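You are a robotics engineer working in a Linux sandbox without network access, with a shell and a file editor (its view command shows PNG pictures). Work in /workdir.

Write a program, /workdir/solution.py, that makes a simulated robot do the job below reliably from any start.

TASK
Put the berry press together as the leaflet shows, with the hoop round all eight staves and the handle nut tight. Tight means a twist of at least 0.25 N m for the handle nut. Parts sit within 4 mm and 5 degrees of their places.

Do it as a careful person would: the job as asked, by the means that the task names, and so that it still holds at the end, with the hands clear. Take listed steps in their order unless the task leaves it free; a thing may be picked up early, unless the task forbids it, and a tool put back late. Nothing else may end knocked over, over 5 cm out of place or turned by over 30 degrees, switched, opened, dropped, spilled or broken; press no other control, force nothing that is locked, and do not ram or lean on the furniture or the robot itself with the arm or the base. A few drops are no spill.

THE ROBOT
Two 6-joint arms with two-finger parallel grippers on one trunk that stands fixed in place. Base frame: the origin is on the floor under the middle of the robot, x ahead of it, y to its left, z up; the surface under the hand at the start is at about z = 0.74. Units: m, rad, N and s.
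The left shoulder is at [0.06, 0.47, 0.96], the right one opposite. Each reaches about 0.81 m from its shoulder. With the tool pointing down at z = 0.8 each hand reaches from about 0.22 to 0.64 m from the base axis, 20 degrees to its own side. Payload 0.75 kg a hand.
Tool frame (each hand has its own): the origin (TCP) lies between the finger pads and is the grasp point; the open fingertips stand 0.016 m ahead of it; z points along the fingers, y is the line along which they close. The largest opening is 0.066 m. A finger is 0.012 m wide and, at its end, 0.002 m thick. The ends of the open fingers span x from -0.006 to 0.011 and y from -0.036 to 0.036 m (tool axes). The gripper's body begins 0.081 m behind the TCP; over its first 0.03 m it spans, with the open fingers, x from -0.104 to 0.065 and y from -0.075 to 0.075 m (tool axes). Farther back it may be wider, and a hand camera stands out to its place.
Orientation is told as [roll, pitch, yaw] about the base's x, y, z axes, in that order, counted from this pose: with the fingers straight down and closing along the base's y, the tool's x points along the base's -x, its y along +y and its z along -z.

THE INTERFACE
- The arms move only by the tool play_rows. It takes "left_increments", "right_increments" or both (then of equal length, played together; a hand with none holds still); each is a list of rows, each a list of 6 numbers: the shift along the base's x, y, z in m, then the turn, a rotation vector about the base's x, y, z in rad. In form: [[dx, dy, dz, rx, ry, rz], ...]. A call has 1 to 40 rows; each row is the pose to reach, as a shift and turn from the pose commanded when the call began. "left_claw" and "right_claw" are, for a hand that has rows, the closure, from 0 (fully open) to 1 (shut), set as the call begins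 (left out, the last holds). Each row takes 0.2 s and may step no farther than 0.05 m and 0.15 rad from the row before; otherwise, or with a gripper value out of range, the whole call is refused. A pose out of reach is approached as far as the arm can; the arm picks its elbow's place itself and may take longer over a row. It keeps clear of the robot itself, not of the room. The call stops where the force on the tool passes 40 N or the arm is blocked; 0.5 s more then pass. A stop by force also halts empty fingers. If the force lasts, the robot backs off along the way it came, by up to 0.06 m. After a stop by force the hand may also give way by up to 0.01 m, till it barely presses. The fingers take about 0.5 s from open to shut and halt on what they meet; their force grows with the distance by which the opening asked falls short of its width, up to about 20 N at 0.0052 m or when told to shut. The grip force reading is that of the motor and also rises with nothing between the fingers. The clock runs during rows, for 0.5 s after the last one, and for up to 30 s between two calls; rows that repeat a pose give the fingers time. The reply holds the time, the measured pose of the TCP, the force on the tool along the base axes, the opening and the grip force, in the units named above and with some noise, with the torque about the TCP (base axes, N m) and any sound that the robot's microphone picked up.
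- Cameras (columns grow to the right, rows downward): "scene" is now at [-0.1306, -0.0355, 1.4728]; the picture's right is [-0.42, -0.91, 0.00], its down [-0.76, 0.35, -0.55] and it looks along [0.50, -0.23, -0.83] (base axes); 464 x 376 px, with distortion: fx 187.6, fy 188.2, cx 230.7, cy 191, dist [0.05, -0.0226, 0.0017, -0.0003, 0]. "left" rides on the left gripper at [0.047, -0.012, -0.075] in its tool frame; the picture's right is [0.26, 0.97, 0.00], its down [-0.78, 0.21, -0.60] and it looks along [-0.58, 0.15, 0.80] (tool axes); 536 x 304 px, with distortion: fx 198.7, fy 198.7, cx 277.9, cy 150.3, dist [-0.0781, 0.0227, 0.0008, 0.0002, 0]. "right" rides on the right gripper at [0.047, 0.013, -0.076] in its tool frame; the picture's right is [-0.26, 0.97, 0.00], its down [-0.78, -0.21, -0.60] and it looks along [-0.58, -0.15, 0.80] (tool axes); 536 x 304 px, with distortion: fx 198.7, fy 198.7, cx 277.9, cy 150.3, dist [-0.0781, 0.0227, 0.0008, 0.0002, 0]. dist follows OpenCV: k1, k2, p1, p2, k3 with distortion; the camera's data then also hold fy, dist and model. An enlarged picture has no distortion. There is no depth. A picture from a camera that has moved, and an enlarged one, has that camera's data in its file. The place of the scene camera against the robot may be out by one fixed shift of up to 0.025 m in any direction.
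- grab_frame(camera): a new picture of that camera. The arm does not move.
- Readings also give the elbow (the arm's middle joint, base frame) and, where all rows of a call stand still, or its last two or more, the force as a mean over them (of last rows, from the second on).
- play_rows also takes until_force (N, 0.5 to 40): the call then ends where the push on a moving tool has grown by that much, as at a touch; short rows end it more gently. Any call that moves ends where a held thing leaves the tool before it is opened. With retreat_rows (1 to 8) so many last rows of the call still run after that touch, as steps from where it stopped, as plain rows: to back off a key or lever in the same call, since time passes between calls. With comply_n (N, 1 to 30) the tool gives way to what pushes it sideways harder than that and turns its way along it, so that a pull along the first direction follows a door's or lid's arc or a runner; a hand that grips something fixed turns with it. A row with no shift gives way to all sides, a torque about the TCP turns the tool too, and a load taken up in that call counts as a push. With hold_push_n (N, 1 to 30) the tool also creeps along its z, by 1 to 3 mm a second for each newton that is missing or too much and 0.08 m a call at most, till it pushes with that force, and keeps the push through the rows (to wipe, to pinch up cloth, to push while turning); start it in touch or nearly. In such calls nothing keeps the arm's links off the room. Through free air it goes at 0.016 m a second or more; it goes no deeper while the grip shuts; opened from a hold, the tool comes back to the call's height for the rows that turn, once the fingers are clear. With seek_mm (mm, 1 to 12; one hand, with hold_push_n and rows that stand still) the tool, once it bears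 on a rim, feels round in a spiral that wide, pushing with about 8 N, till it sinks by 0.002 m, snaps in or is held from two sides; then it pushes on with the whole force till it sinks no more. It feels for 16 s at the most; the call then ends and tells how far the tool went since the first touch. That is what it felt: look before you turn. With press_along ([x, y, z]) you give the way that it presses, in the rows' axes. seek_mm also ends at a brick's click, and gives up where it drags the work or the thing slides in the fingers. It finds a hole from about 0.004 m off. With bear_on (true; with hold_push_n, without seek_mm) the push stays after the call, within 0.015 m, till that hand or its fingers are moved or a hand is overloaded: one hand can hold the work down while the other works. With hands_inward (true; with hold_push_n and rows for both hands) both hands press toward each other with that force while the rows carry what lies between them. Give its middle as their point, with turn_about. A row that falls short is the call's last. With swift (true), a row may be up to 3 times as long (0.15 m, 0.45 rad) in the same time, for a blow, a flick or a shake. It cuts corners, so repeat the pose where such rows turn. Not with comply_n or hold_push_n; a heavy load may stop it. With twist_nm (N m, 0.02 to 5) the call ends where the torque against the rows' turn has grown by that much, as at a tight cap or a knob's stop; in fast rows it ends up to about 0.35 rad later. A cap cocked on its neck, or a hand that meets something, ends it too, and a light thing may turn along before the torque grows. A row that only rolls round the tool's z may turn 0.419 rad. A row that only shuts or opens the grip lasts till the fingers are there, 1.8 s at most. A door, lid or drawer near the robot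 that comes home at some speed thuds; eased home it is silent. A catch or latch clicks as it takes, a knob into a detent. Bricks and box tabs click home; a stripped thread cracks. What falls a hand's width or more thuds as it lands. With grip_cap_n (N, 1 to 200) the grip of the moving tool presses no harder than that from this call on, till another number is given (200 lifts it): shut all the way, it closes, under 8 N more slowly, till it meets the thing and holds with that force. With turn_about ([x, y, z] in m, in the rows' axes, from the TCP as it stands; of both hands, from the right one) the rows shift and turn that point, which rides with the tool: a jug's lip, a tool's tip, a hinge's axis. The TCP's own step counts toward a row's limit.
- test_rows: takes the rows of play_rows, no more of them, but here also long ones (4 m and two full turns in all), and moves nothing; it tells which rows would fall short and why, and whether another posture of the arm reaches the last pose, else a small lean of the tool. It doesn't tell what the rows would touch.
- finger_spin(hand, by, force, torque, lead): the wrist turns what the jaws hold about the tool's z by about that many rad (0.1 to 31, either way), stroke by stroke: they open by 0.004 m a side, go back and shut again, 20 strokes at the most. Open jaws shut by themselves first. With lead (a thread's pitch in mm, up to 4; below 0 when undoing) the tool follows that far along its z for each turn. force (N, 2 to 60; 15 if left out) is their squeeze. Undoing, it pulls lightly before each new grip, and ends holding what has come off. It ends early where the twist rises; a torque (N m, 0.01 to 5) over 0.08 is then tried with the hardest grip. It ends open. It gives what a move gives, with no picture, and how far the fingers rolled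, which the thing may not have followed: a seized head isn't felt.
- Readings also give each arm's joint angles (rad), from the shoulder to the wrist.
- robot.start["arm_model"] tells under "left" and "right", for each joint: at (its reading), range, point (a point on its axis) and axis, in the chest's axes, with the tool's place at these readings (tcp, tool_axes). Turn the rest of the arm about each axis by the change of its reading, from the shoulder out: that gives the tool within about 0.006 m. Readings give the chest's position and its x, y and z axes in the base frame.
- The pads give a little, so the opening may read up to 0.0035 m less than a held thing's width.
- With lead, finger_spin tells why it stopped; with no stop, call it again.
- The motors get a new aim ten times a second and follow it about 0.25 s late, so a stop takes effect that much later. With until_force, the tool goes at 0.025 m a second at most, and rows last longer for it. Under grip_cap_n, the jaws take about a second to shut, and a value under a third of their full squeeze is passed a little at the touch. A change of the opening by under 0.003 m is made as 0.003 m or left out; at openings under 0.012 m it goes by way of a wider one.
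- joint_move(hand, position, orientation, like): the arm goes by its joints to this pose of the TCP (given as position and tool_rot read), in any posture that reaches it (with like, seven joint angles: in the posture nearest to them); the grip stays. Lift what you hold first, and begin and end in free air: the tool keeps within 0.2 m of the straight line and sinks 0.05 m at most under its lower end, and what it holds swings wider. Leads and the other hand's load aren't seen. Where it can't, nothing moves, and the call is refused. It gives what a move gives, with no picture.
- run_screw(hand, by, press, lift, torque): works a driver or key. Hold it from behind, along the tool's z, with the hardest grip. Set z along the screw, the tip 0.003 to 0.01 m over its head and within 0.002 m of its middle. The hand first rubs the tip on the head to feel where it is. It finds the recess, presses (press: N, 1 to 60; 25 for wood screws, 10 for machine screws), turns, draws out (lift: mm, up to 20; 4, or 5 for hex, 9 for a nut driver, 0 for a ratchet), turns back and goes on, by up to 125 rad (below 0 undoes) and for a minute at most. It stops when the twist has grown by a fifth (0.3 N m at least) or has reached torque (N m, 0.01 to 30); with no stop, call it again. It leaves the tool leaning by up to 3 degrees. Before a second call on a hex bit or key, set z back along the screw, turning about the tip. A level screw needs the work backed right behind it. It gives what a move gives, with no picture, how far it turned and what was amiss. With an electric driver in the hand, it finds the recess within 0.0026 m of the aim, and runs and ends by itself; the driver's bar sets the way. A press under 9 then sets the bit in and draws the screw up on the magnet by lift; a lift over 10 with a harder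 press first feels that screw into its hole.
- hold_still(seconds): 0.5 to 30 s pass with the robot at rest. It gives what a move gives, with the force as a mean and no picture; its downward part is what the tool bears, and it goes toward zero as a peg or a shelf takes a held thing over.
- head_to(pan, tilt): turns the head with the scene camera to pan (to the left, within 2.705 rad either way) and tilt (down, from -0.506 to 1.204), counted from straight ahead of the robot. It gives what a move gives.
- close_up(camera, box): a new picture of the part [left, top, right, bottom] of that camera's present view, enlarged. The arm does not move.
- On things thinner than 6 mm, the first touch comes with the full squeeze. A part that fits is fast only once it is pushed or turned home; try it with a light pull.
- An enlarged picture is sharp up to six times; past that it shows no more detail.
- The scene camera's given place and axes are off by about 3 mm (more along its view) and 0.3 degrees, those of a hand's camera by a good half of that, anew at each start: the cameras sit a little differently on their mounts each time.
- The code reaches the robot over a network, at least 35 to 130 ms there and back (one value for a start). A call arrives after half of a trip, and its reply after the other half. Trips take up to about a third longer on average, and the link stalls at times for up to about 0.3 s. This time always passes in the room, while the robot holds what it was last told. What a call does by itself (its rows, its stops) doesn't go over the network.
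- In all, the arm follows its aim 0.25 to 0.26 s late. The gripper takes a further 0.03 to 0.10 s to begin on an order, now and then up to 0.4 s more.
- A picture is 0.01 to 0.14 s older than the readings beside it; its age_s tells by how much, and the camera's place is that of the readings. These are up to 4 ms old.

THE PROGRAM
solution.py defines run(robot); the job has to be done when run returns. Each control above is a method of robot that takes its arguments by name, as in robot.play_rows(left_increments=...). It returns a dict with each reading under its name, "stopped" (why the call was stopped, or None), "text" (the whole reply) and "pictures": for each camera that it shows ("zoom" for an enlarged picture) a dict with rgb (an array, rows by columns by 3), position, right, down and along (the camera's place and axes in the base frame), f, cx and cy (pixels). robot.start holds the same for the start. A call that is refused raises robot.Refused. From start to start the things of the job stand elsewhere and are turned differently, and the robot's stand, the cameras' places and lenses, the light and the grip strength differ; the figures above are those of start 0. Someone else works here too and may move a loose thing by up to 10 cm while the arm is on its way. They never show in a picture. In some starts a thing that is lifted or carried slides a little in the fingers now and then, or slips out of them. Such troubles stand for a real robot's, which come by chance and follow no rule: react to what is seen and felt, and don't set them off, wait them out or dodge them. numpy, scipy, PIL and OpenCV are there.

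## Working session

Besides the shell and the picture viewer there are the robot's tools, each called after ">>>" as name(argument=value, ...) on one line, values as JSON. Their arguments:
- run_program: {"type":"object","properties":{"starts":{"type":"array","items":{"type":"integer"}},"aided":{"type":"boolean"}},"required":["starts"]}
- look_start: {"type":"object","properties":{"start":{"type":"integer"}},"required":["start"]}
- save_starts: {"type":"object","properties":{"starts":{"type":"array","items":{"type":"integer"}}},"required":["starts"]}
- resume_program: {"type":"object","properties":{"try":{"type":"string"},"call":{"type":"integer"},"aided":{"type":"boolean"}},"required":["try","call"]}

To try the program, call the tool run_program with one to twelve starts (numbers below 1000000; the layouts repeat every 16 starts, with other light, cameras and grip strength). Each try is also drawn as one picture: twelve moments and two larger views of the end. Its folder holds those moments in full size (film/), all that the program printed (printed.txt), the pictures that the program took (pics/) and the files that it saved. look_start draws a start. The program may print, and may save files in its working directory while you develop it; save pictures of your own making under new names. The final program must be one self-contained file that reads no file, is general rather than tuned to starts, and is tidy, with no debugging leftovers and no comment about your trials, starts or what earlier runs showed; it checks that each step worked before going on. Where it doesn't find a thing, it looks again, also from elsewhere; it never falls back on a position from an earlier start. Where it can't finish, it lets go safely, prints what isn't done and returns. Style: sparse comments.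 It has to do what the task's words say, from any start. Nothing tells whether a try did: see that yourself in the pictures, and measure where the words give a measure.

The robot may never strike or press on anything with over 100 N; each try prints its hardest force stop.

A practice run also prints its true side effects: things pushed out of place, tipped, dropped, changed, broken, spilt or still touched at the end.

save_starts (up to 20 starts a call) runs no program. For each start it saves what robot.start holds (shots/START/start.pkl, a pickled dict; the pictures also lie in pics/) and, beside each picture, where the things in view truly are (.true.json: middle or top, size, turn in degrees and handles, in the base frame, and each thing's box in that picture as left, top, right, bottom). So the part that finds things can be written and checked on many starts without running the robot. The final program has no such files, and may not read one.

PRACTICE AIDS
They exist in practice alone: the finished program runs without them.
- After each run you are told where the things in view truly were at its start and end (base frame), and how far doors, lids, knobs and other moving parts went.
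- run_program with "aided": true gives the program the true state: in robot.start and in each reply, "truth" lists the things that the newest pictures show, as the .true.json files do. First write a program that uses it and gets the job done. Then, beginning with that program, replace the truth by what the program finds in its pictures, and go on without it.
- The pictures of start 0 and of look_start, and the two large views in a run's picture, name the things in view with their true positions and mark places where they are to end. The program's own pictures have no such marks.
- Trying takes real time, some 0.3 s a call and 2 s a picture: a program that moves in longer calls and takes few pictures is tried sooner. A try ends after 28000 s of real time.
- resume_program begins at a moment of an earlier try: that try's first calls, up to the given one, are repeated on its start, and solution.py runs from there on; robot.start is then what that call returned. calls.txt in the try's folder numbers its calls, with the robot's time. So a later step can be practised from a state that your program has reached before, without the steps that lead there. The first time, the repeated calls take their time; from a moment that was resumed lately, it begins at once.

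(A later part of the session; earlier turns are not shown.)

```bash
cd /workdir; cat src/a_geom.py src/d_arm.py
```

```text
"""Assembles the berry press: looks, picks, carries and fits each part in the leaflet's order."""
import itertools

import cv2
import numpy as np
from scipy import ndimage
from scipy.optimize import least_squares
from scipy.spatial import ConvexHull
from scipy.spatial.transform import Rotation

MM, DEG = 1e-3, np.pi / 180
TABLE = 0.74
X, Y, Z = np.eye(3)


class Trouble(Exception):
    """A step did not work as planned."""


# ---------------------------------------------------------------- poses

def norm(v):
    return np.linalg.norm(v, axis=-1)


def unit(v):
    return v / np.maximum(norm(v)[..., None], 1e-15)


def dot(a, b):
    return (a * b).sum(-1)


def wrap(a, period=2 * np.pi):
    return (a + period / 2) % period - period / 2


def skew(v):
    return np.cross(np.eye(3), v[..., None, :])


def rot(vector):
    K, angle = skew(unit(vector)), norm(vector)[..., None, None]
    return np.eye(3) + np.sin(angle) * K + (1 - np.cos(angle)) * (K @ K)


def rotvec(R):
    return Rotation.from_matrix(R[..., :3, :3].reshape(-1, 3, 3)).as_rotvec().reshape(R.shape[:-2] + (3,))


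def pose(p=(0, 0, 0), R=None):
    p, R = np.asarray(p, float), np.eye(3) if R is None else R
    T = np.zeros(np.broadcast_shapes(p.shape[:-1], R.shape[:-2]) + (4, 4))
    T[..., :3, :3], T[..., :3, 3], T[..., 3, 3] = R, p, 1
    return T


def spin(axis, angle):
    return pose(R=rot(np.multiply.outer(angle, axis)))


def inv(T):
    return np.linalg.inv(T)


def apply(T, points):
    return points @ np.swapaxes(T[..., :3, :3], -1, -2) + T[..., None, :3, 3]


def nudged(T, x):
    """T shifted by x[:3] and turned about its origin by x[3:], in the outer axes."""
    return pose(T[..., :3, 3] + x[..., :3], rot(x[..., 3:]) @ T[..., :3, :3])


def offset(T, ref):
    """The inverse of nudged."""
    return np.concatenate([T[..., :3, 3] - ref[..., :3, 3], rotvec(T @ inv(ref))], -1)


def raised(T, height):
    return pose(Z * height) @ T


def heading(T):
    return np.arctan2(T[..., 1, 0], T[..., 0, 0])


# ---------------------------------------------------------------- shapes (sizes in mm)

def slab(x0, x1, y0, y1, z0, z1):
    return np.array(list(itertools.product((x0, x1), (y0, y1), (z0, z1))), float)


def box(x, y, z0, z1):
    return slab(-x, x, -y, y, z0, z1)


def circle(r, z, n=None):
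    n = n or 8 * int(2.5 + r / 12)
    a = (np.arange(n) + 0.5) * 2 * np.pi / n
    return np.c_[r * np.cos(a), r * np.sin(a), np.full(n, z)]


def drum(r, z0, z1):
    return np.r_[circle(r, z0), circle(r, z1)]


def ball(r, centre):
    return np.vstack([circle(r * np.cos(a), r * np.sin(a), 16) for a in np.linspace(-1.4, 1.4, 9)]) + centre


def around(points, n):
    return [apply(spin(Z, k * 2 * np.pi / n), points) for k in range(n)]


class Shape:
    """A union of convex pieces, with points sampled along its edges and bores."""

    def __init__(self, pieces, bores=(), step=3 * MM):
        self.pieces = [p * MM for p in pieces]
        self.planes, rows = [], []
        for corners in self.pieces:
            hull = ConvexHull(corners)
            faces = hull.equations
            self.planes.append(np.unique(faces.round(7), axis=0))
            for i, k in np.argwhere(hull.neighbors > np.arange(len(faces))[:, None]):
                n1, n2 = faces[i, :3], faces[hull.neighbors[i, k], :3]
                if n1 @ n2 < 0.9999:
                    a, b = corners[np.delete(hull.simplices[i], k)]
                    n = max(1, round(norm(b - a) / step))
                    rows += [np.r_[a + (b - a) * (m + 0.5) / n, unit(b - a), n1, n2] for m in range(n)]
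        for r, z, side in bores:
            for p in circle(r * MM, z * MM, max(20, int(6.3 * r * MM / step))):
                inward = -unit(p * [1, 1, 0])
                rows.append(np.r_[p, np.cross(Z, inward), side * Z, unit(inward - 3 * side * Z)])
        rows = np.array(rows)
        rows = rows[self.distance(rows[:, :3]) > -0.2 * MM]
        self.points, self.tangents, self.n1, self.n2 = np.split(rows, 4, axis=1)
        corners = np.vstack(self.pieces)
        self.corners = corners[ConvexHull(corners).vertices]
        self.centre = (corners.min(0) + corners.max(0)) / 2
        self.radius = norm(corners - self.centre).max()

    def distance(self, points):
        """Signed distance, a little short near corners."""
        return np.min([(points @ f[:, :3].T + f[:, 3]).max(-1) for f in self.planes], axis=0)

    def hides(self, eye, points, grow=0.0):
        """Which of the lines from the eye to the points pass through the shape."""
        hit = np.zeros(len(points), bool)
        for f in self.planes:
            a, b = f[:, :3] @ eye + f[:, 3] - grow, (points - eye) @ f[:, :3].T
            t = -a / np.where(np.abs(b) < 1e-12, 1e-12, b)
            hit |= np.where(b < 0, t, 0).max(1).clip(0) < np.where(b >= 0, t, 1).min(1).clip(None, 1)
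        return hit

    def edges(self, eye):
        """Visible edge points, their outward directions, and which lie on the outline or border a face."""
        ray = unit(eye - self.points)
        d1, d2 = dot(self.n1, ray), dot(self.n2, ray)
        smooth = dot(self.n1, self.n2) > 0.9
        keep = np.where(smooth, d1 * d2 < 0, np.maximum(d1, d2) > 0.03)
        keep[keep] = ~self.hides(eye, self.points[keep], -0.15 * MM)
        points, ray, n1, n2 = self.points[keep], ray[keep], self.n1[keep], self.n2[keep]
        first = (d1[keep] > 0) & ((d2[keep] <= 0) | (n1[:, 2] >= n2[:, 2]))
        face, other = np.where(first[:, None], n1, n2), np.where(first[:, None], n2, n1)
        out = unit(np.cross(self.tangents[keep], ray))
        out *= np.sign(dot(out, other - face * dot(face, other)[:, None]) + 1e-9)[:, None]
        mean = n1 + n2
        out = np.where(smooth[keep, None], unit(mean - ray * dot(mean, ray)[:, None]), out)
        outline = ~self.hides(eye, points + out * 1.5 * MM - ray * 0.3)
        return points, out, outline, face


def stave_shape(body=83.5, foot=2, lean=1.5, half=3, wide=16.8, top=1.5, taper=4, wide_top=16.4):
    return Shape([np.r_[box(6, 18.5, foot, body), box(6 - lean, 18.5 - lean, 0, 0)],
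                  np.r_[box(half, wide, body - 1, 100 - taper), box(top, wide_top, 100, 100)]])


def turned_shape(r, height, hub=None, plate=None, bore=8.4):
    pieces = [drum(r, 0, plate), drum(hub, plate - 1, height)] if hub else [drum(r, 0, height)]
    return Shape(pieces, [(bore, height, 1), (bore, 0, -1)], step=(2 + r / 40) * MM)


def hoop_shape(inner=62, outer=68, lug=6, reach=95.5, low=1, high=15):
    t = np.tan(np.pi / 8)
    side = np.array([(r, s * r * t, z) for r in (inner, outer) for s in (-1, 1) for z in (0, 16)])
    return Shape(around(side, 8) + around(slab(outer - 1, reach, -lug, lug, low, high), 2), step=5 * MM)


def nut_shape(hub=17.5, arm=5, knob=7.9, at=39, level=14.3, bore=8.1):
    bar = drum(arm, -at, at)[:, [2, 0, 1]] + Z * level
    return Shape([drum(hub, 0, 24), bar, ball(knob, (at, 0, level)), ball(knob, (-at, 0, level))],
                 [(bore, 24, 1), (bore, 0, -1)], step=2.5 * MM)


def base_shape():
    return Shape([drum(97.1, 33.1, 52.4), slab(-117, -90, -15.3, 15.3, 29, 38.7)]
                 + around(slab(47.5, 68.4, -22, 22, 50, 57.8), 8) + around(slab(60, 112, -14.2, 14.2, 0, 5), 3),
                 [(91.7, 52.4, 1)], step=6 * MM)


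def finger_shape(side):
    wrist = slab(-22.5, 22, 6, 25.5, -42.5, -42.5)
    heel = np.r_[slab(-22.5, 27.8, 6, 26.6, -45.8, -57.8)]
    pieces = [np.r_[slab(-2, 9, 0, 2.1, 16, 16), wrist], np.r_[wrist, heel], slab(-22, 21, 6, 26.6, -57.8, -81)]
    return Shape([p * [1, side, 1] for p in pieces], step=6 * MM)


class Kind:
    """A sort of thing: its shape, colour, and the ways it can rest on the table (turn, period of yaw)."""

    def __init__(self, name, shape, colour=None, count=0, rests=()):
        self.name, self.shape, self.colour, self.count = name, shape, colour, count
        self.rests = []
        for turn, period in rests:
            R = rot(turn)
            low = (shape.corners @ R.T)[:, 2].min()
            self.rests.append((pose(-(R @ shape.centre) * [1, 1, 0] - Z * low, R), period))


class Thing:
    def __init__(self, kind, T, rest=0, score=0.0):
        self.kind, self.T, self.rest = kind, T, rest
        self.score, self.shown, self.rise = score, 1.0, 0.0

    @property
    def centre(self):
        return self.T[:3, :3] @ self.kind.shape.centre + self.T[:3, 3]

    def distance(self, points):
        return self.kind.shape.distance(apply(inv(self.T), points))


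UP, ON_SIDE, OVER = 0 * X, Y * np.pi / 2, X * np.pi
STAVE = Kind("stave", stave_shape(), "wood", 8, [(UP, np.pi), (ON_SIDE, 2 * np.pi), (X * np.pi / 2, 2 * np.pi)])
SLEEVE = Kind("sleeve", turned_shape(17, 70), "wood", 1, [(UP, 0), (ON_SIDE, np.pi)])
DISC = Kind("pressing disc", turned_shape(48, 28, 22, 11.5), "wood", 1, [(UP, 0), (OVER, 0)])
SPACER = Kind("spacer", turned_shape(27, 18), "walnut", 2, [(UP, 0)])
HEAD = Kind("thrust head", turned_shape(28, 16, 18, 8.5), "red", 1, [(UP, 0), (OVER, 0)])
RING = Kind("brass ring", turned_shape(16, 8), "brass", 1, [(UP, 0)])
HOOP = Kind("hoop", hoop_shape(), "iron", 1, [(UP, np.pi)])
NUT = Kind("handle nut", nut_shape(), "iron", 1, [(UP, np.pi)])
PARTS = (STAVE, SLEEVE, DISC, SPACER, HEAD, RING, HOOP, NUT)
RACK = Kind("rack", Shape([box(63, 99.3, 0, 28.7), box(66, 113.4, 0, 4.4)], step=8 * MM), "green", 1, [(UP, np.pi)])
PEG = Kind("peg", Shape([drum(13.5, 0, 5.5), drum(6, 4, 12.5)]), "green", 1, [(UP, 0)])
BASE = Kind("base", base_shape(), "red")
SCREW = Kind("screw", Shape([np.r_[drum(8, 50, 203), circle(5, 211, 16)]], step=6 * MM))
FINGERS = [Kind("finger", finger_shape(side), "iron") for side in (1, -1)]


# ---------------------------------------------------------------- the arms

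LOW = np.array([-2.2, -1.7, 0.55, -2.6, 0.3, -2.95])
HIGH = np.array([2.2, 1.18, 2.7, 2.6, 2.13, 2.95])
EASE = np.array([0.3, 0.15, 0.5, 1.2, 0.25, 0.4])
PLAY = np.array([6, 13, 8, 4, 3, 6]) * 1e-3  # how far friction lets each joint trail its aim
DOWN = np.diag([-1.0, 1, -1])
TIP = np.array([3.5, 0, 16]) * MM

GRIPPER = Kind("gripper", Shape([box(29, 79, -115, -77), slab(25, 72, -33, 33, -109, -66), slab(-114, -25, -30, 30, -154, -92),
                                 box(39, 44, -239, -111)], step=0.1))
FOREARM = Kind("forearm", Shape([drum(40, -40, 320)], step=0.1))


def skin(shape, step):
    """Points spread over a shape's surface."""
    points = []
    for corners in shape.pieces:
        for triangle in corners[ConvexHull(corners).simplices]:
            n = int(2 * norm(triangle - np.roll(triangle, 1, 0)).max() / step) + 1
            points.append(np.array([(i, j, n - i - j) for i in range(n + 1) for j in range(n + 1 - i)]) @ triangle / n)
    points = np.vstack([shape.corners] + points)
    return points[np.unique(np.rint(points / step), axis=0, return_index=True)[1]]


FINGER_SKIN, GRIPPER_SKIN, FOREARM_SKIN = (skin(k.shape, s * MM) for k, s in ((FINGERS[0], 5), (GRIPPER, 13), (FOREARM, 20)))


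def hand_points(gap):
    finger = FINGER_SKIN + Y * gap / 2
    return np.vstack([finger, finger * [1, -1, 1], GRIPPER_SKIN])


def strain(q):
    """How awkward postures are; infinite out of reach."""
    room = np.minimum(q - LOW, HIGH - q) / EASE
    out = 0.06 * np.cos(q[..., 1]) + 0.3 * (np.sin(q[..., 1]) + np.sin(q[..., 1] + q[..., 2]))
    room = np.concatenate([room, (out[..., None] - 0.16) / 0.08], -1)
    return np.where((room > 0).all(-1), 3 * (ramp(room, 1, 0) ** 2).sum(-1), np.inf)


class Arm:
    """An arm's geometry as its motors read it, and the errors of that reading."""

    def __init__(self, name):
        self.name = name
        self.shoulder = np.array([0.06, 0.47 if name == "left" else -0.47, 0.96])
        self.shift, self.bias = np.zeros(3), np.zeros(6)
        self.park = self.inverse(pose(self.shoulder * [0, 1.06, 0] + [0.29, 0, 1.15], DOWN))

    def links(self, q):
        forearm = pose(self.shoulder) @ spin(Z, q[..., 0]) @ spin(Y, q[..., 1]) @ pose([0.06, 0, 0.3]) @ spin(Y, q[..., 2])
        return forearm, forearm @ pose(Z * 0.3) @ spin(Z, q[..., 3]) @ spin(Y, q[..., 4]) @ spin(Z, q[..., 5]) @ pose(Z * 0.2)

    def forward(self, q):
        return self.links(q)[1]

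    def inverse(self, T):
        x, y, z = np.moveaxis(T[..., :3, 3] - 0.2 * T[..., :3, 2] - self.shoulder, -1, 0)
        pan, out, upper = np.arctan2(y, x), np.hypot(x, y), np.hypot(0.06, 0.3)
        reach = np.hypot(out, z)
        lean = np.arctan2(out, z) - np.arccos(((upper ** 2 + reach ** 2 - 0.09) / (2 * upper * reach)).clip(-1, 1))
        lift, fore = lean - np.arctan2(0.06, 0.3), np.arctan2(out - upper * np.sin(lean), z - upper * np.cos(lean))
        M = (spin(Y, -fore) @ spin(Z, -pan) @ T)[..., :3, :3]
        return np.stack([pan, lift, wrap(fore - lift), np.arctan2(M[..., 1, 2], M[..., 0, 2]), np.arccos(M[..., 2, 2].clip(-1, 1)),
                         np.arctan2(M[..., 2, 1], -M[..., 2, 0])], -1)

    def tool_at(self, q):
        return pose(self.shift) @ self.forward(q + self.bias)

    def joints(self, T):
        return self.inverse(pose(-self.shift) @ T) - self.bias

    def body(self, q, carried):
        """Points on the forearm and the given ones, which ride on the tool."""
        forearm, tool = (pose(self.shift) @ T for T in self.links(q + self.bias))
        return np.concatenate([apply(forearm, FOREARM_SKIN), apply(tool, carried)], -2)


class Terrain:
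    """The table as a height map, grown by a series of margins (mm)."""

    CORNER = np.array([0.05, -1.05, TABLE])
    MARGINS = np.array([0, 1, 2, 3, 5, 7, 10, 14, 20, 28])

    def __init__(self, things):
        height = np.full((900, 1800), -99, np.int16)
        pieces = [(apply(t.T, p) - self.CORNER) / MM for t in things for p in t.kind.shape.pieces]
        for piece in sorted(pieces, key=lambda p: p[:, 2].max()):
            cv2.fillConvexPoly(height, cv2.convexHull(np.rint(piece[:, 1::-1]).astype(np.int32)), round(piece[:, 2].max()))
        levels = []
        for margin in range(self.MARGINS[-1] + 1):
            if margin in self.MARGINS:
                levels.append(height)
            height = cv2.dilate(height, cv2.getStructuringElement(cv2.MORPH_RECT if margin % 2 else cv2.MORPH_CROSS, (3, 3)))
        self.levels = np.stack(levels, -1)

    def clearance(self, points):
        """For each set of points, its distance (mm) from the things; none if it touches the table."""
        p = ((points - self.CORNER) / MM).reshape(-1, 3)
        i, j = np.rint(p[:, :2]).astype(int).clip(0, [899, 1799]).T
        near = p[:, 2] < self.levels[i, j, -1] + self.MARGINS[-1]
        clear = np.where(p[:, 2] < 1, 0.0, self.MARGINS[-1])
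        above = p[near, 2:] - self.levels[i[near], j[near]]
        clear[near] = np.minimum(clear[near], np.maximum(above, np.r_[0, self.MARGINS[:-1]]).min(1))
        return clear.reshape(points.shape[:-1]).min(-1)


def route(arm, start, goal, carried, terrain):
    """Postures, one for each row, that lead over the things and slow down near them."""

    def lookouts(q):
        T = arm.tool_at(q)
        inward = unit((arm.shoulder - T[:3, 3]) * [1, 1, 0])
        found = arm.joints(pose([Z * up + inward * back for up in (0.03, 0.07, 0.11, 0.16) for back in (0, up / 2)]) @ T)
        return [q] + list(found[np.isfinite(strain(found)) & (np.abs(found - q).max(1) < 1.2)])

    def leg(a, b):
        key = a.tobytes() + b.tobytes()
        if key not in legs:
            qs = np.linspace(a, b, int(np.abs((b - a) * [0.6, 0.6, 0.5, 0.25, 0.25, 0.12]).sum() / 0.025) + 2)
            T, points = arm.tool_at(qs), arm.body(qs, carried)
            clear, low = terrain.clearance(points), points[..., 2].min(1) - TABLE
            clear = np.minimum(clear[1:], clear[:-1])
            step = offset(T[1:], T[:-1])
            rows = np.maximum(norm(step[:, :3]) / 0.04, norm(step[:, 3:]) / 0.125) * (1 + 3 * ramp(clear, 26, 4))
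            risk = 12 * ramp(clear, 10, 0) ** 2 * rows + 500 * norm(step[:, :2]) * ramp(low[1:], 0.125, 0.07)
            blocked = (clear < 1) & (norm(T[1:, :3, 3] - first) > 0.04)
            legs[key] = qs[1:], rows, (rows + risk).sum() + (np.inf if blocked.any() else 0)
        return legs[key]

    legs, first, best, least = {}, arm.tool_at(start)[:3, 3], None, np.inf
    ends = sorted(((leg(start, a)[2] + leg(b, goal)[2], i, j, a, b) for i, a in enumerate(lookouts(start))
                   for j, b in enumerate(lookouts(goal))), key=lambda end: end[:3])
    for middle in ([], [arm.park]):
        for cost, _, _, a, b in ends:
            stops = [a, *middle, b]
            if cost + np.abs(np.diff(stops, axis=0)).max(1).sum() * 7 < least:
                cost += sum(leg(p, q)[2] for p, q in itertools.pairwise(stops))
                if cost < least:
                    best, least = [start, *stops, goal], cost
    if best is None:
        raise Trouble("no free way for the arm")
    parts = [leg(p, q) for p, q in itertools.pairwise(best)]
    qs, clock = np.vstack([start] + [p[0] for p in parts]), np.r_[0, np.cumsum(np.concatenate([p[1] for p in parts]))]
    ticks = np.linspace(0, clock[-1], int(clock[-1]) + 2)[1:]
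    return np.array([np.interp(ticks, clock, joint) for joint in qs.T]).T
```

```bash
cd /workdir; cat src/e_plan.py src/f_hand.py
```

```text
# ---------------------------------------------------------------- grasps and plans

class Grasp:
    """The tool's pose on a part: jaws close along an axis, the fingertips at a point (mm), the tool leaning to one side."""

    def __init__(self, width, axis, tip, side, lean, flip, cost=0.0):
        z = -np.cos(lean * DEG) * Z - np.sin(lean * DEG) * side
        R = np.array([np.cross(axis * flip, z), axis * flip, z]).T
        self.T, self.width = pose(np.array(tip) * MM - R @ TIP, R), width * MM
        self.cost = cost + (min(lean, 60) / 40) ** 2
        self.wide, self.loose = min(0.066, self.width + 16 * MM), min(0.066, self.width + 8 * MM)


def grasps_on_top(width, axis, low, leans, beyond=0.0, cost=0.0):
    """Grasps from above whose lowest fingertip corner lies at a given height."""
    side = np.cross(Z, axis)
    return [Grasp(width, axis, -side * beyond * np.sin(lean * DEG) + Z * (low + 5.5 * np.sin(lean * DEG)), side, lean, flip, cost)
            for lean in leans for flip in (1, -1)[:1 + (lean > 0)]]


def grasps_from_side(width, axis, height, beyond, leans, cost):
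    """Grasps that also take the part when it lies."""
    side = np.cross(Z, axis)
    return [Grasp(width, axis, -side * (beyond - 5.5 * np.cos(lean * DEG)) + Z * height, side, lean, flip, cost)
            for lean in leans for flip in (1, -1)]


def grasps_at_lug(leans):
    return [Grasp(12, Y, (83, 0, 3.5 + 5.5 * np.sin(abs(lean) * DEG)), X * np.sign(lean), abs(lean), flip) for lean in leans for flip in (1, -1)]


ROUND, HALF = np.arange(24) * 15 * DEG, np.array([0, np.pi])
LEANS = (0, 12, 24, 34, 44, 54)
GRASPS = {
    STAVE: grasps_on_top(6, X, 87, LEANS, 7) + grasps_on_top(33.6, Y, 87, LEANS, 0, 0.7)
    + grasps_from_side(37, Y, 68, 3.5, (50, 62, 76, 90), 1.5) + grasps_from_side(12, X, 68, 10, (50, 62, 76, 90), 1.5),
    SLEEVE: grasps_on_top(34, Y, 52, LEANS) + grasps_from_side(34, Y, 48, 9, (50, 62, 76, 90), 1.5),
    DISC: grasps_on_top(44, Y, 15, LEANS),
    SPACER: grasps_on_top(54, Y, 4, LEANS),
    HEAD: grasps_on_top(36, Y, 10.5, LEANS) + grasps_on_top(56, Y, 2.5, LEANS, 0, 0.5),
    RING: grasps_on_top(32, Y, 2, LEANS),
    HOOP: grasps_at_lug((-30, -15, 0, 15, 30, 45)),
    NUT: grasps_on_top(35, Y, 7, LEANS),
}
SYMMETRY = {STAVE: HALF, HOOP: HALF, NUT: HALF}
BACK = np.array([0, 0.015, 0.035, 0.06])
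REGRASP = 8.0


class Site:
    """A pose of a part: on the table in one of its ways of resting, or on the press, where it slides in from a mouth."""

    def __init__(self, T, rest=None, thing=None, mouth=0.0, entry=0.03, cost=0.0):
        self.T, self.rest, self.thing, self.mouth, self.entry, self.cost = T, rest, thing, mouth, entry, cost


class Move:
    def __init__(self, arm, grasp, source, turn_in, target, turn_out):
        self.arm, self.grasp, self.source, self.target = arm, grasp, source, target
        self.turn_in, self.turn_out = turn_in, turn_out


def backed(T, distance):
    return T @ pose(np.multiply.outer(-np.asarray(distance), Z))


def reach_cost(arm, T, entry):
    """The cost of working at tool poses, as far as the joints go."""
    q = arm.joints(np.array([T, backed(T, BACK[-1]), pose(np.multiply.outer(entry, Z)) @ T]))
    return np.where(np.abs(q - q[0]).max((0, -1)) < 1.1, strain(q).max(0), np.inf)


def room_cost(arm, T, opening, terrain):
    """The same, as far as the things round about go."""
    clear = terrain.clearance(arm.body(arm.joints(backed(T[..., None, :, :], BACK)), hand_points(opening))).min(-1)
    return np.where(clear < 2, np.inf, 5 * ramp(clear, 12, 2) ** 2)


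def plan(arms, kind, sources, targets, spots, things):
    """The cheapest chain of moves from a source to a target, by way of at most two spots on the table."""
    sites, choices = sources + targets + spots, list(itertools.product(arms, GRASPS[kind]))
    turns = spin(Z, SYMMETRY.get(kind, ROUND))
    places, entries = np.array([s.T for s in sites])[:, None] @ turns, np.array([[s.entry] for s in sites])
    costs = np.stack([reach_cost(arm, places @ grasp.T, entries) + grasp.cost / 2 for arm, grasp in choices], 1)
    costs += np.array([s.cost for s in sites])[:, None, None]
    lowest = np.array([apply(places[:, 0] @ grasp.T, hand_points(grasp.wide)[::7])[..., 2].min(1) for _, grasp in choices]).T
    costs[lowest < TABLE] = np.inf
    least, checked, terrains = costs.min(2), set(), {}
    a, b = len(sources), len(sources) + len(targets)
    while True:
        onward, trail, chains = least[a:b].min(0), [], []
        for _ in range(3 if spots else 1):
            total = least[:a] + onward
            site, choice = np.unravel_index(total.argmin(), total.shape)
            chain = [(site, choice)]
            for spot_for, choice_at in trail[::-1]:
                site = spot_for[choice]
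                chain += [(b + site, choice), (b + site, choice := choice_at[site])]
            chains.append((total.min(), chain + [(a + least[a:b, choice].argmin(), choice)]))
            if spots:
                leaving = least[b:] + onward
                through = least[b:] + leaving.min(1)[:, None] + REGRASP
                trail.append((through.argmin(0), leaving.argmin(1)))
                onward = through.min(0)
        total, chain = min(chains, key=lambda c: c[0])
        if not np.isfinite(total):
            return total, None
        if checked.issuperset(chain):
            (start, choice), (end, _) = chain[:2]
            return total, Move(*choices[choice], sites[start], turns[costs[start, choice].argmin()], sites[end], turns[costs[end, choice].argmin()])
        for site, choice in set(chain) - checked:
            (arm, grasp), thing = choices[choice], sites[site].thing
            if thing not in terrains:
                terrains[thing] = Terrain([t for t in things if t is not thing])
            able = np.isfinite(costs[site, choice])
            opening = grasp.loose if a <= site < b else grasp.wide
            costs[site, choice, able] += room_cost(arm, places[site, able] @ grasp.T, opening, terrains[thing])
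            least[site, choice] = costs[site, choice].min()
            checked.add((site, choice))


def free_spots(kind, rests, things, area, arms):
    """Poses on the table, within the area where things are known to stand, with room round them."""
    terrain, edges = Terrain(things), ConvexHull(area).equations
    grid = np.mgrid[0.2:0.66:0.03, -0.7:0.45:0.03, TABLE:TABLE + 1:2].reshape(3, -1).T
    grid = grid[(grid[:, :2] @ edges[:, :2].T + edges[:, 2]).max(1) < -0.015]
    grid = grid[np.argsort(np.max([norm(grid - arm.shoulder) for arm in arms], axis=0))]
    spots = []
    for index in rests:
        rest, period = kind.rests[index]
        shape = apply(rest, kind.shape.points) + Z * 2 * MM
        yaws = np.arange(0, period or 0.1, 20 * DEG)
        poses = pose(grid)[:, None] @ spin(Z, yaws)
        clear = np.array([terrain.clearance(apply(T, shape)) for T in poses])
        for k in np.flatnonzero(clear.max(1) >= 20)[:36]:
            spots += [Site(T @ rest, index, cost=ramp(c, 28, 14)) for T, c in zip(poses[k], clear[k]) if c >= 14]
    return spots


# ---------------------------------------------------------------- the hands and their cameras

def camera_pose(picture):
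    axes = np.array([picture[k] for k in ("right", "down", "along")]).T
    return pose(picture["position"], Rotation.from_matrix(axes).as_matrix())


def pixels_of(lens, T, points):
    local = apply(inv(T), points)
    return local[:, :2] / local[:, 2:].clip(0.01) * lens["f"] + [lens["cx"], lens["cy"]]


def close_up(robot, camera, pixels, margin):
    size = np.array(robot.start["pictures"][camera]["rgb"].shape[1::-1])
    low, high = (pixels.min(0) - margin).clip(0, size), (pixels.max(0) + margin).clip(0, size)
    half = size / 2 * np.clip(((high - low) / size).max(), 1 / 6, 1)
    middle = ((low + high) / 2).clip(half, size - half)
    return robot.close_up(camera=camera, box=np.r_[middle - half, middle + half].clip(0).tolist())["pictures"]["zoom"]


def corners_of(things):
    return np.vstack([apply(t.T, t.kind.shape.corners) for t in things])


class Hand(Arm):
    def __init__(self, robot, name):
        super().__init__(name)
        self.robot, self.lens = robot, robot.start["pictures"][name]
        self.slack, self.tint, self.held = np.zeros(6), None, None
        self.read(robot.start)
        self.given_mount = self.mount = inv(self.forward(self.q)) @ camera_pose(self.lens)

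    def read(self, reply):
        turn = Rotation.from_euler("xyz", reply[self.name + "_tool_rot"]).as_matrix()
        self.q = self.inverse(pose(reply[self.name + "_position"], turn @ DOWN))
        self.gap, self.reply = reply[self.name + "_finger_gap"], reply

    @property
    def tool(self):
        return self.tool_at(self.q)

    @property
    def load(self):
        return Thing(self.held.kind, self.tool @ self.held.T)

    @property
    def fingers(self):
        return [Thing(kind, self.tool @ pose(Y * side * self.gap / 2)) for kind, side in zip(FINGERS, (1, -1))]

    @property
    def limbs(self):
        return self.fingers + [Thing(GRIPPER, self.tool), Thing(FOREARM, pose(self.shift) @ self.links(self.q + self.bias)[0])]

    def play(self, path, opening=None, **options):
        """Follows postures, one a row, aiming past them by the joints' play; tells why it stopped, if it did."""
        q, slack, aims = self.q, self.slack, [self.q + self.slack]
        for goal in path:
            slack = slack + np.clip(2.5 * (goal - q), np.minimum(0, -0.8 * PLAY - slack), np.maximum(0, 0.8 * PLAY - slack))
            step, q = offset(self.forward(goal + slack), self.forward(aims[-1])), goal
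            aims += list(np.linspace(aims[-1], goal + slack, int(max(norm(step[:3]) / 0.046, norm(step[3:]) / 0.14)) + 2)[1:])
        if opening is not None:
            options[self.name + "_claw"] = float(np.clip(1 - opening / 0.066, 0, 1))
        rows = offset(self.forward(np.array(aims[1:])), self.forward(aims[0]))
        self.read(self.robot.play_rows(**{self.name + "_increments": rows.tolist()}, **options))
        self.slack = np.zeros(6) if self.reply["stopped"] else np.clip(aims[-1] - self.q, -PLAY, PLAY)
        return self.reply["stopped"]

    def follow(self, path, opening=None):
        path = np.vstack([path, path[-1:]])
        for part in np.array_split(path, len(path) // 28 + 1):
            if self.play(part, opening):
                raise Trouble(f"the {self.name} arm was stopped on its way: {self.reply['stopped']}")
            if norm(offset(self.tool, self.tool_at(part[-1]))[:3]) > 0.04:
                raise Trouble(f"the {self.name} arm fell short")

    def slide(self, T, speed=0.05, **options):
        """Moves the tool in a straight line."""
        step = offset(T, self.tool)
        n = min(30, int(max(norm(step[:3]) / speed / 0.2, norm(step[3:]) / 0.1)) + 1)
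        return self.play(self.joints(nudged(self.tool, np.outer(np.arange(1, n + 1) / n, step))), **options)

    def miss(self, T, point):
        return (apply(self.tool, point) - apply(T, point))[0]

    def servo(self, T, point=TIP, within=(0.7, 0.7, 1.0), **options):
        """Corrects the tool until a point that rides with it lies within so many mm of its place."""
        for _ in range(5):
            if norm(self.miss(T, point) / within) < MM and norm(offset(self.tool, T)[3:]) < 0.9 * DEG:
                return
            if self.play([self.joints(T)], **options):
                return

    def grip(self, opening):
        self.play([self.q] * 3, opening)

    def look(self, points, margin=14):
        picture = close_up(self.robot, self.name, pixels_of(self.lens, self.tool @ self.mount, points), margin)
        self.q = self.inverse(camera_pose(picture) @ inv(self.given_mount))
        view = View(picture["rgb"], self.tool @ self.mount, picture["f"], (picture["cx"], picture["cy"]), self.fingers, self.tint)
        self.tint = view.tint if self.tint is None else self.tint
        return view


class Head:
    """The scene camera, turned to the table."""

    def __init__(self, robot):
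        robot.head_to(pan=-0.2, tilt=0.92)
        self.robot, self.lens = robot, robot.grab_frame(camera="scene")["pictures"]["scene"]
        self.correction, self.tint = np.eye(4), None

    def overview(self, blockers):
        grid = np.mgrid[ZONE[0, 0]:ZONE[1, 0]:20j, ZONE[0, 1]:ZONE[1, 1]:40j, TABLE:TABLE + 0.06:2j].reshape(3, -1).T
        pixels = pixels_of(self.lens, camera_pose(self.lens), grid)
        tile = np.array(self.lens["rgb"].shape[1::-1]) / 5.9
        cells, counts = np.unique((pixels - pixels.min(0)) // tile, axis=0, return_counts=True)
        boxes = [pixels] + [pixels.min(0) + tile * [cell, cell + 1] for cell in cells[counts > 12]]
        pictures = [close_up(self.robot, "scene", corners, 4) for corners in boxes]
        rgb, f, centre = mosaic(pictures)
        view = View(rgb, self.correction @ camera_pose(pictures[0]), f, centre, blockers)
        self.tint = view.tint
        return view

    def look(self, points, blockers, margin=6):
        picture = close_up(self.robot, "scene", pixels_of(self.lens, self.correction @ camera_pose(self.lens), points), margin)
        return View(picture["rgb"], self.correction @ camera_pose(picture), picture["f"], (picture["cx"], picture["cy"]), blockers, self.tint)


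class Calibration:
    """Finds the arms' joint errors, the cameras' mounts and the scene's shift from sightings of the base."""

    SPREAD = np.r_[np.array([20, 20, 8]) * MM, 0.5 * DEG, np.tile(np.r_[[2.5 * DEG] * 6, [1.5 * MM] * 3, [0.2 * DEG] * 3], 2)]

    def __init__(self, hands, base):
        self.hands, self.surveyed, self.x = hands, base, np.zeros(len(self.SPREAD))
        self.sightings = {hand: [] for hand in hands}

    def add(self, hand, view, fit, base):
        noise = inv(fit.info + prior(50, 10)) + inv(prior(0.4, 0.12, view.T, fit.pivot))
        middle = inv(base) @ pose(fit.pivot)
        self.sightings[hand].append((hand.q, inv(view.T) @ fit.motion @ pose(fit.pivot), middle, np.linalg.cholesky(inv(noise)).T))
        self.x = least_squares(self.misfit, self.x, loss="soft_l1", f_scale=2.5, max_nfev=12).x
        self.misfit(self.x)

    def misfit(self, x):
        errors = x * self.SPREAD
        self.base, misfits = self.surveyed @ spin(Z, errors[3]), [x]
        for hand, own in zip(self.hands, errors[4:].reshape(2, 12)):
            hand.shift, hand.bias, hand.mount = errors[:3], own[:6], nudged(hand.given_mount, own[6:])
            if self.sightings[hand]:
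                q, seen, middle, weight = map(np.array, zip(*self.sightings[hand]))
                misfits.append((weight @ offset(hand.tool_at(q) @ hand.mount @ seen, self.base @ middle)[..., None]).ravel())
        return np.concatenate(misfits)


def sight_base(view, base, others):
    """Fits the base in a view whose own pose may be far out; gives the fit and the pose it started from."""
    red = cv2.morphologyEx((view.colour("red") > 0.5).astype(np.uint8), cv2.MORPH_CLOSE, np.ones((5, 5)))
    labels = cv2.connectedComponents(red)[1]
    if not labels.any():
        return None, base
    patch = ndimage.binary_fill_holes(labels == np.bincount(labels[labels > 0]).argmax())
    tries, random = [], np.random.default_rng(0)
    for k in range(12):
        T = base @ pose(R=rot(random.normal(0, [2.5, 2.5, 4]) * DEG * (k > 0)))
        for _ in range(3 * (k != 1)):
            shown = view.mask([Thing(BASE, T)]) > view.mask(view.blockers + others)
            if shown.any():
                middle = T[:3, 3] + Z * 0.04
                pixel = view.project(middle) + (np.argwhere(patch).mean(0) - np.argwhere(shown).mean(0))[::-1]
                depth = view.f / view.scale(middle) * np.clip(shown.sum() / patch.sum(), 0.8, 1.25) ** 0.5
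                T = pose(apply(view.T, np.r_[(pixel - view.centre) / view.f, 1] * depth)[0] - middle) @ T
        for reaches in ((7, 5, 3.5, 2.5, 1.5), (3, 2, 1.3, 0.8)):
            start, fit = T, Fit([view], press_at(T), prior(10, 4), reaches, others=others)
            T = fit.motion @ T
        tries.append((fit, start))
        if fit.support > 0.8:
            break
    return max(tries, key=lambda t: t[0].support)


def lookouts(hand, target, distances, terrain, floor):
    """Postures from which a hand's camera has a point in clear view."""
    random = np.random.default_rng(0)
    n, to = 1500, target - hand.shoulder
    R = (spin(Z, np.arctan2(to[1], to[0]) + random.uniform(-1.2, 1.2, n)) @ spin(Y, random.uniform(-1.2, 0.2, n))
         @ pose(R=DOWN) @ spin(Z, random.uniform(-2.5, 2.5, n)))
    ahead = hand.mount[:3, 3] + np.outer(random.uniform(*distances, n), unit(np.array([-0.3, -5 * hand.mount[1, 3], 1])))
    q = hand.joints(pose(target) @ R @ pose(-ahead))
    q = q[strain(q) < 1.5]
    points = hand.body(q, hand_points(0.066)[::3])
    roomy = np.min([terrain.clearance(points + shift * 0.03) for shift in (X, Y, -Y)], axis=0) >= 20
    return q[roomy & (points[..., 2].min(1) > floor)]
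```

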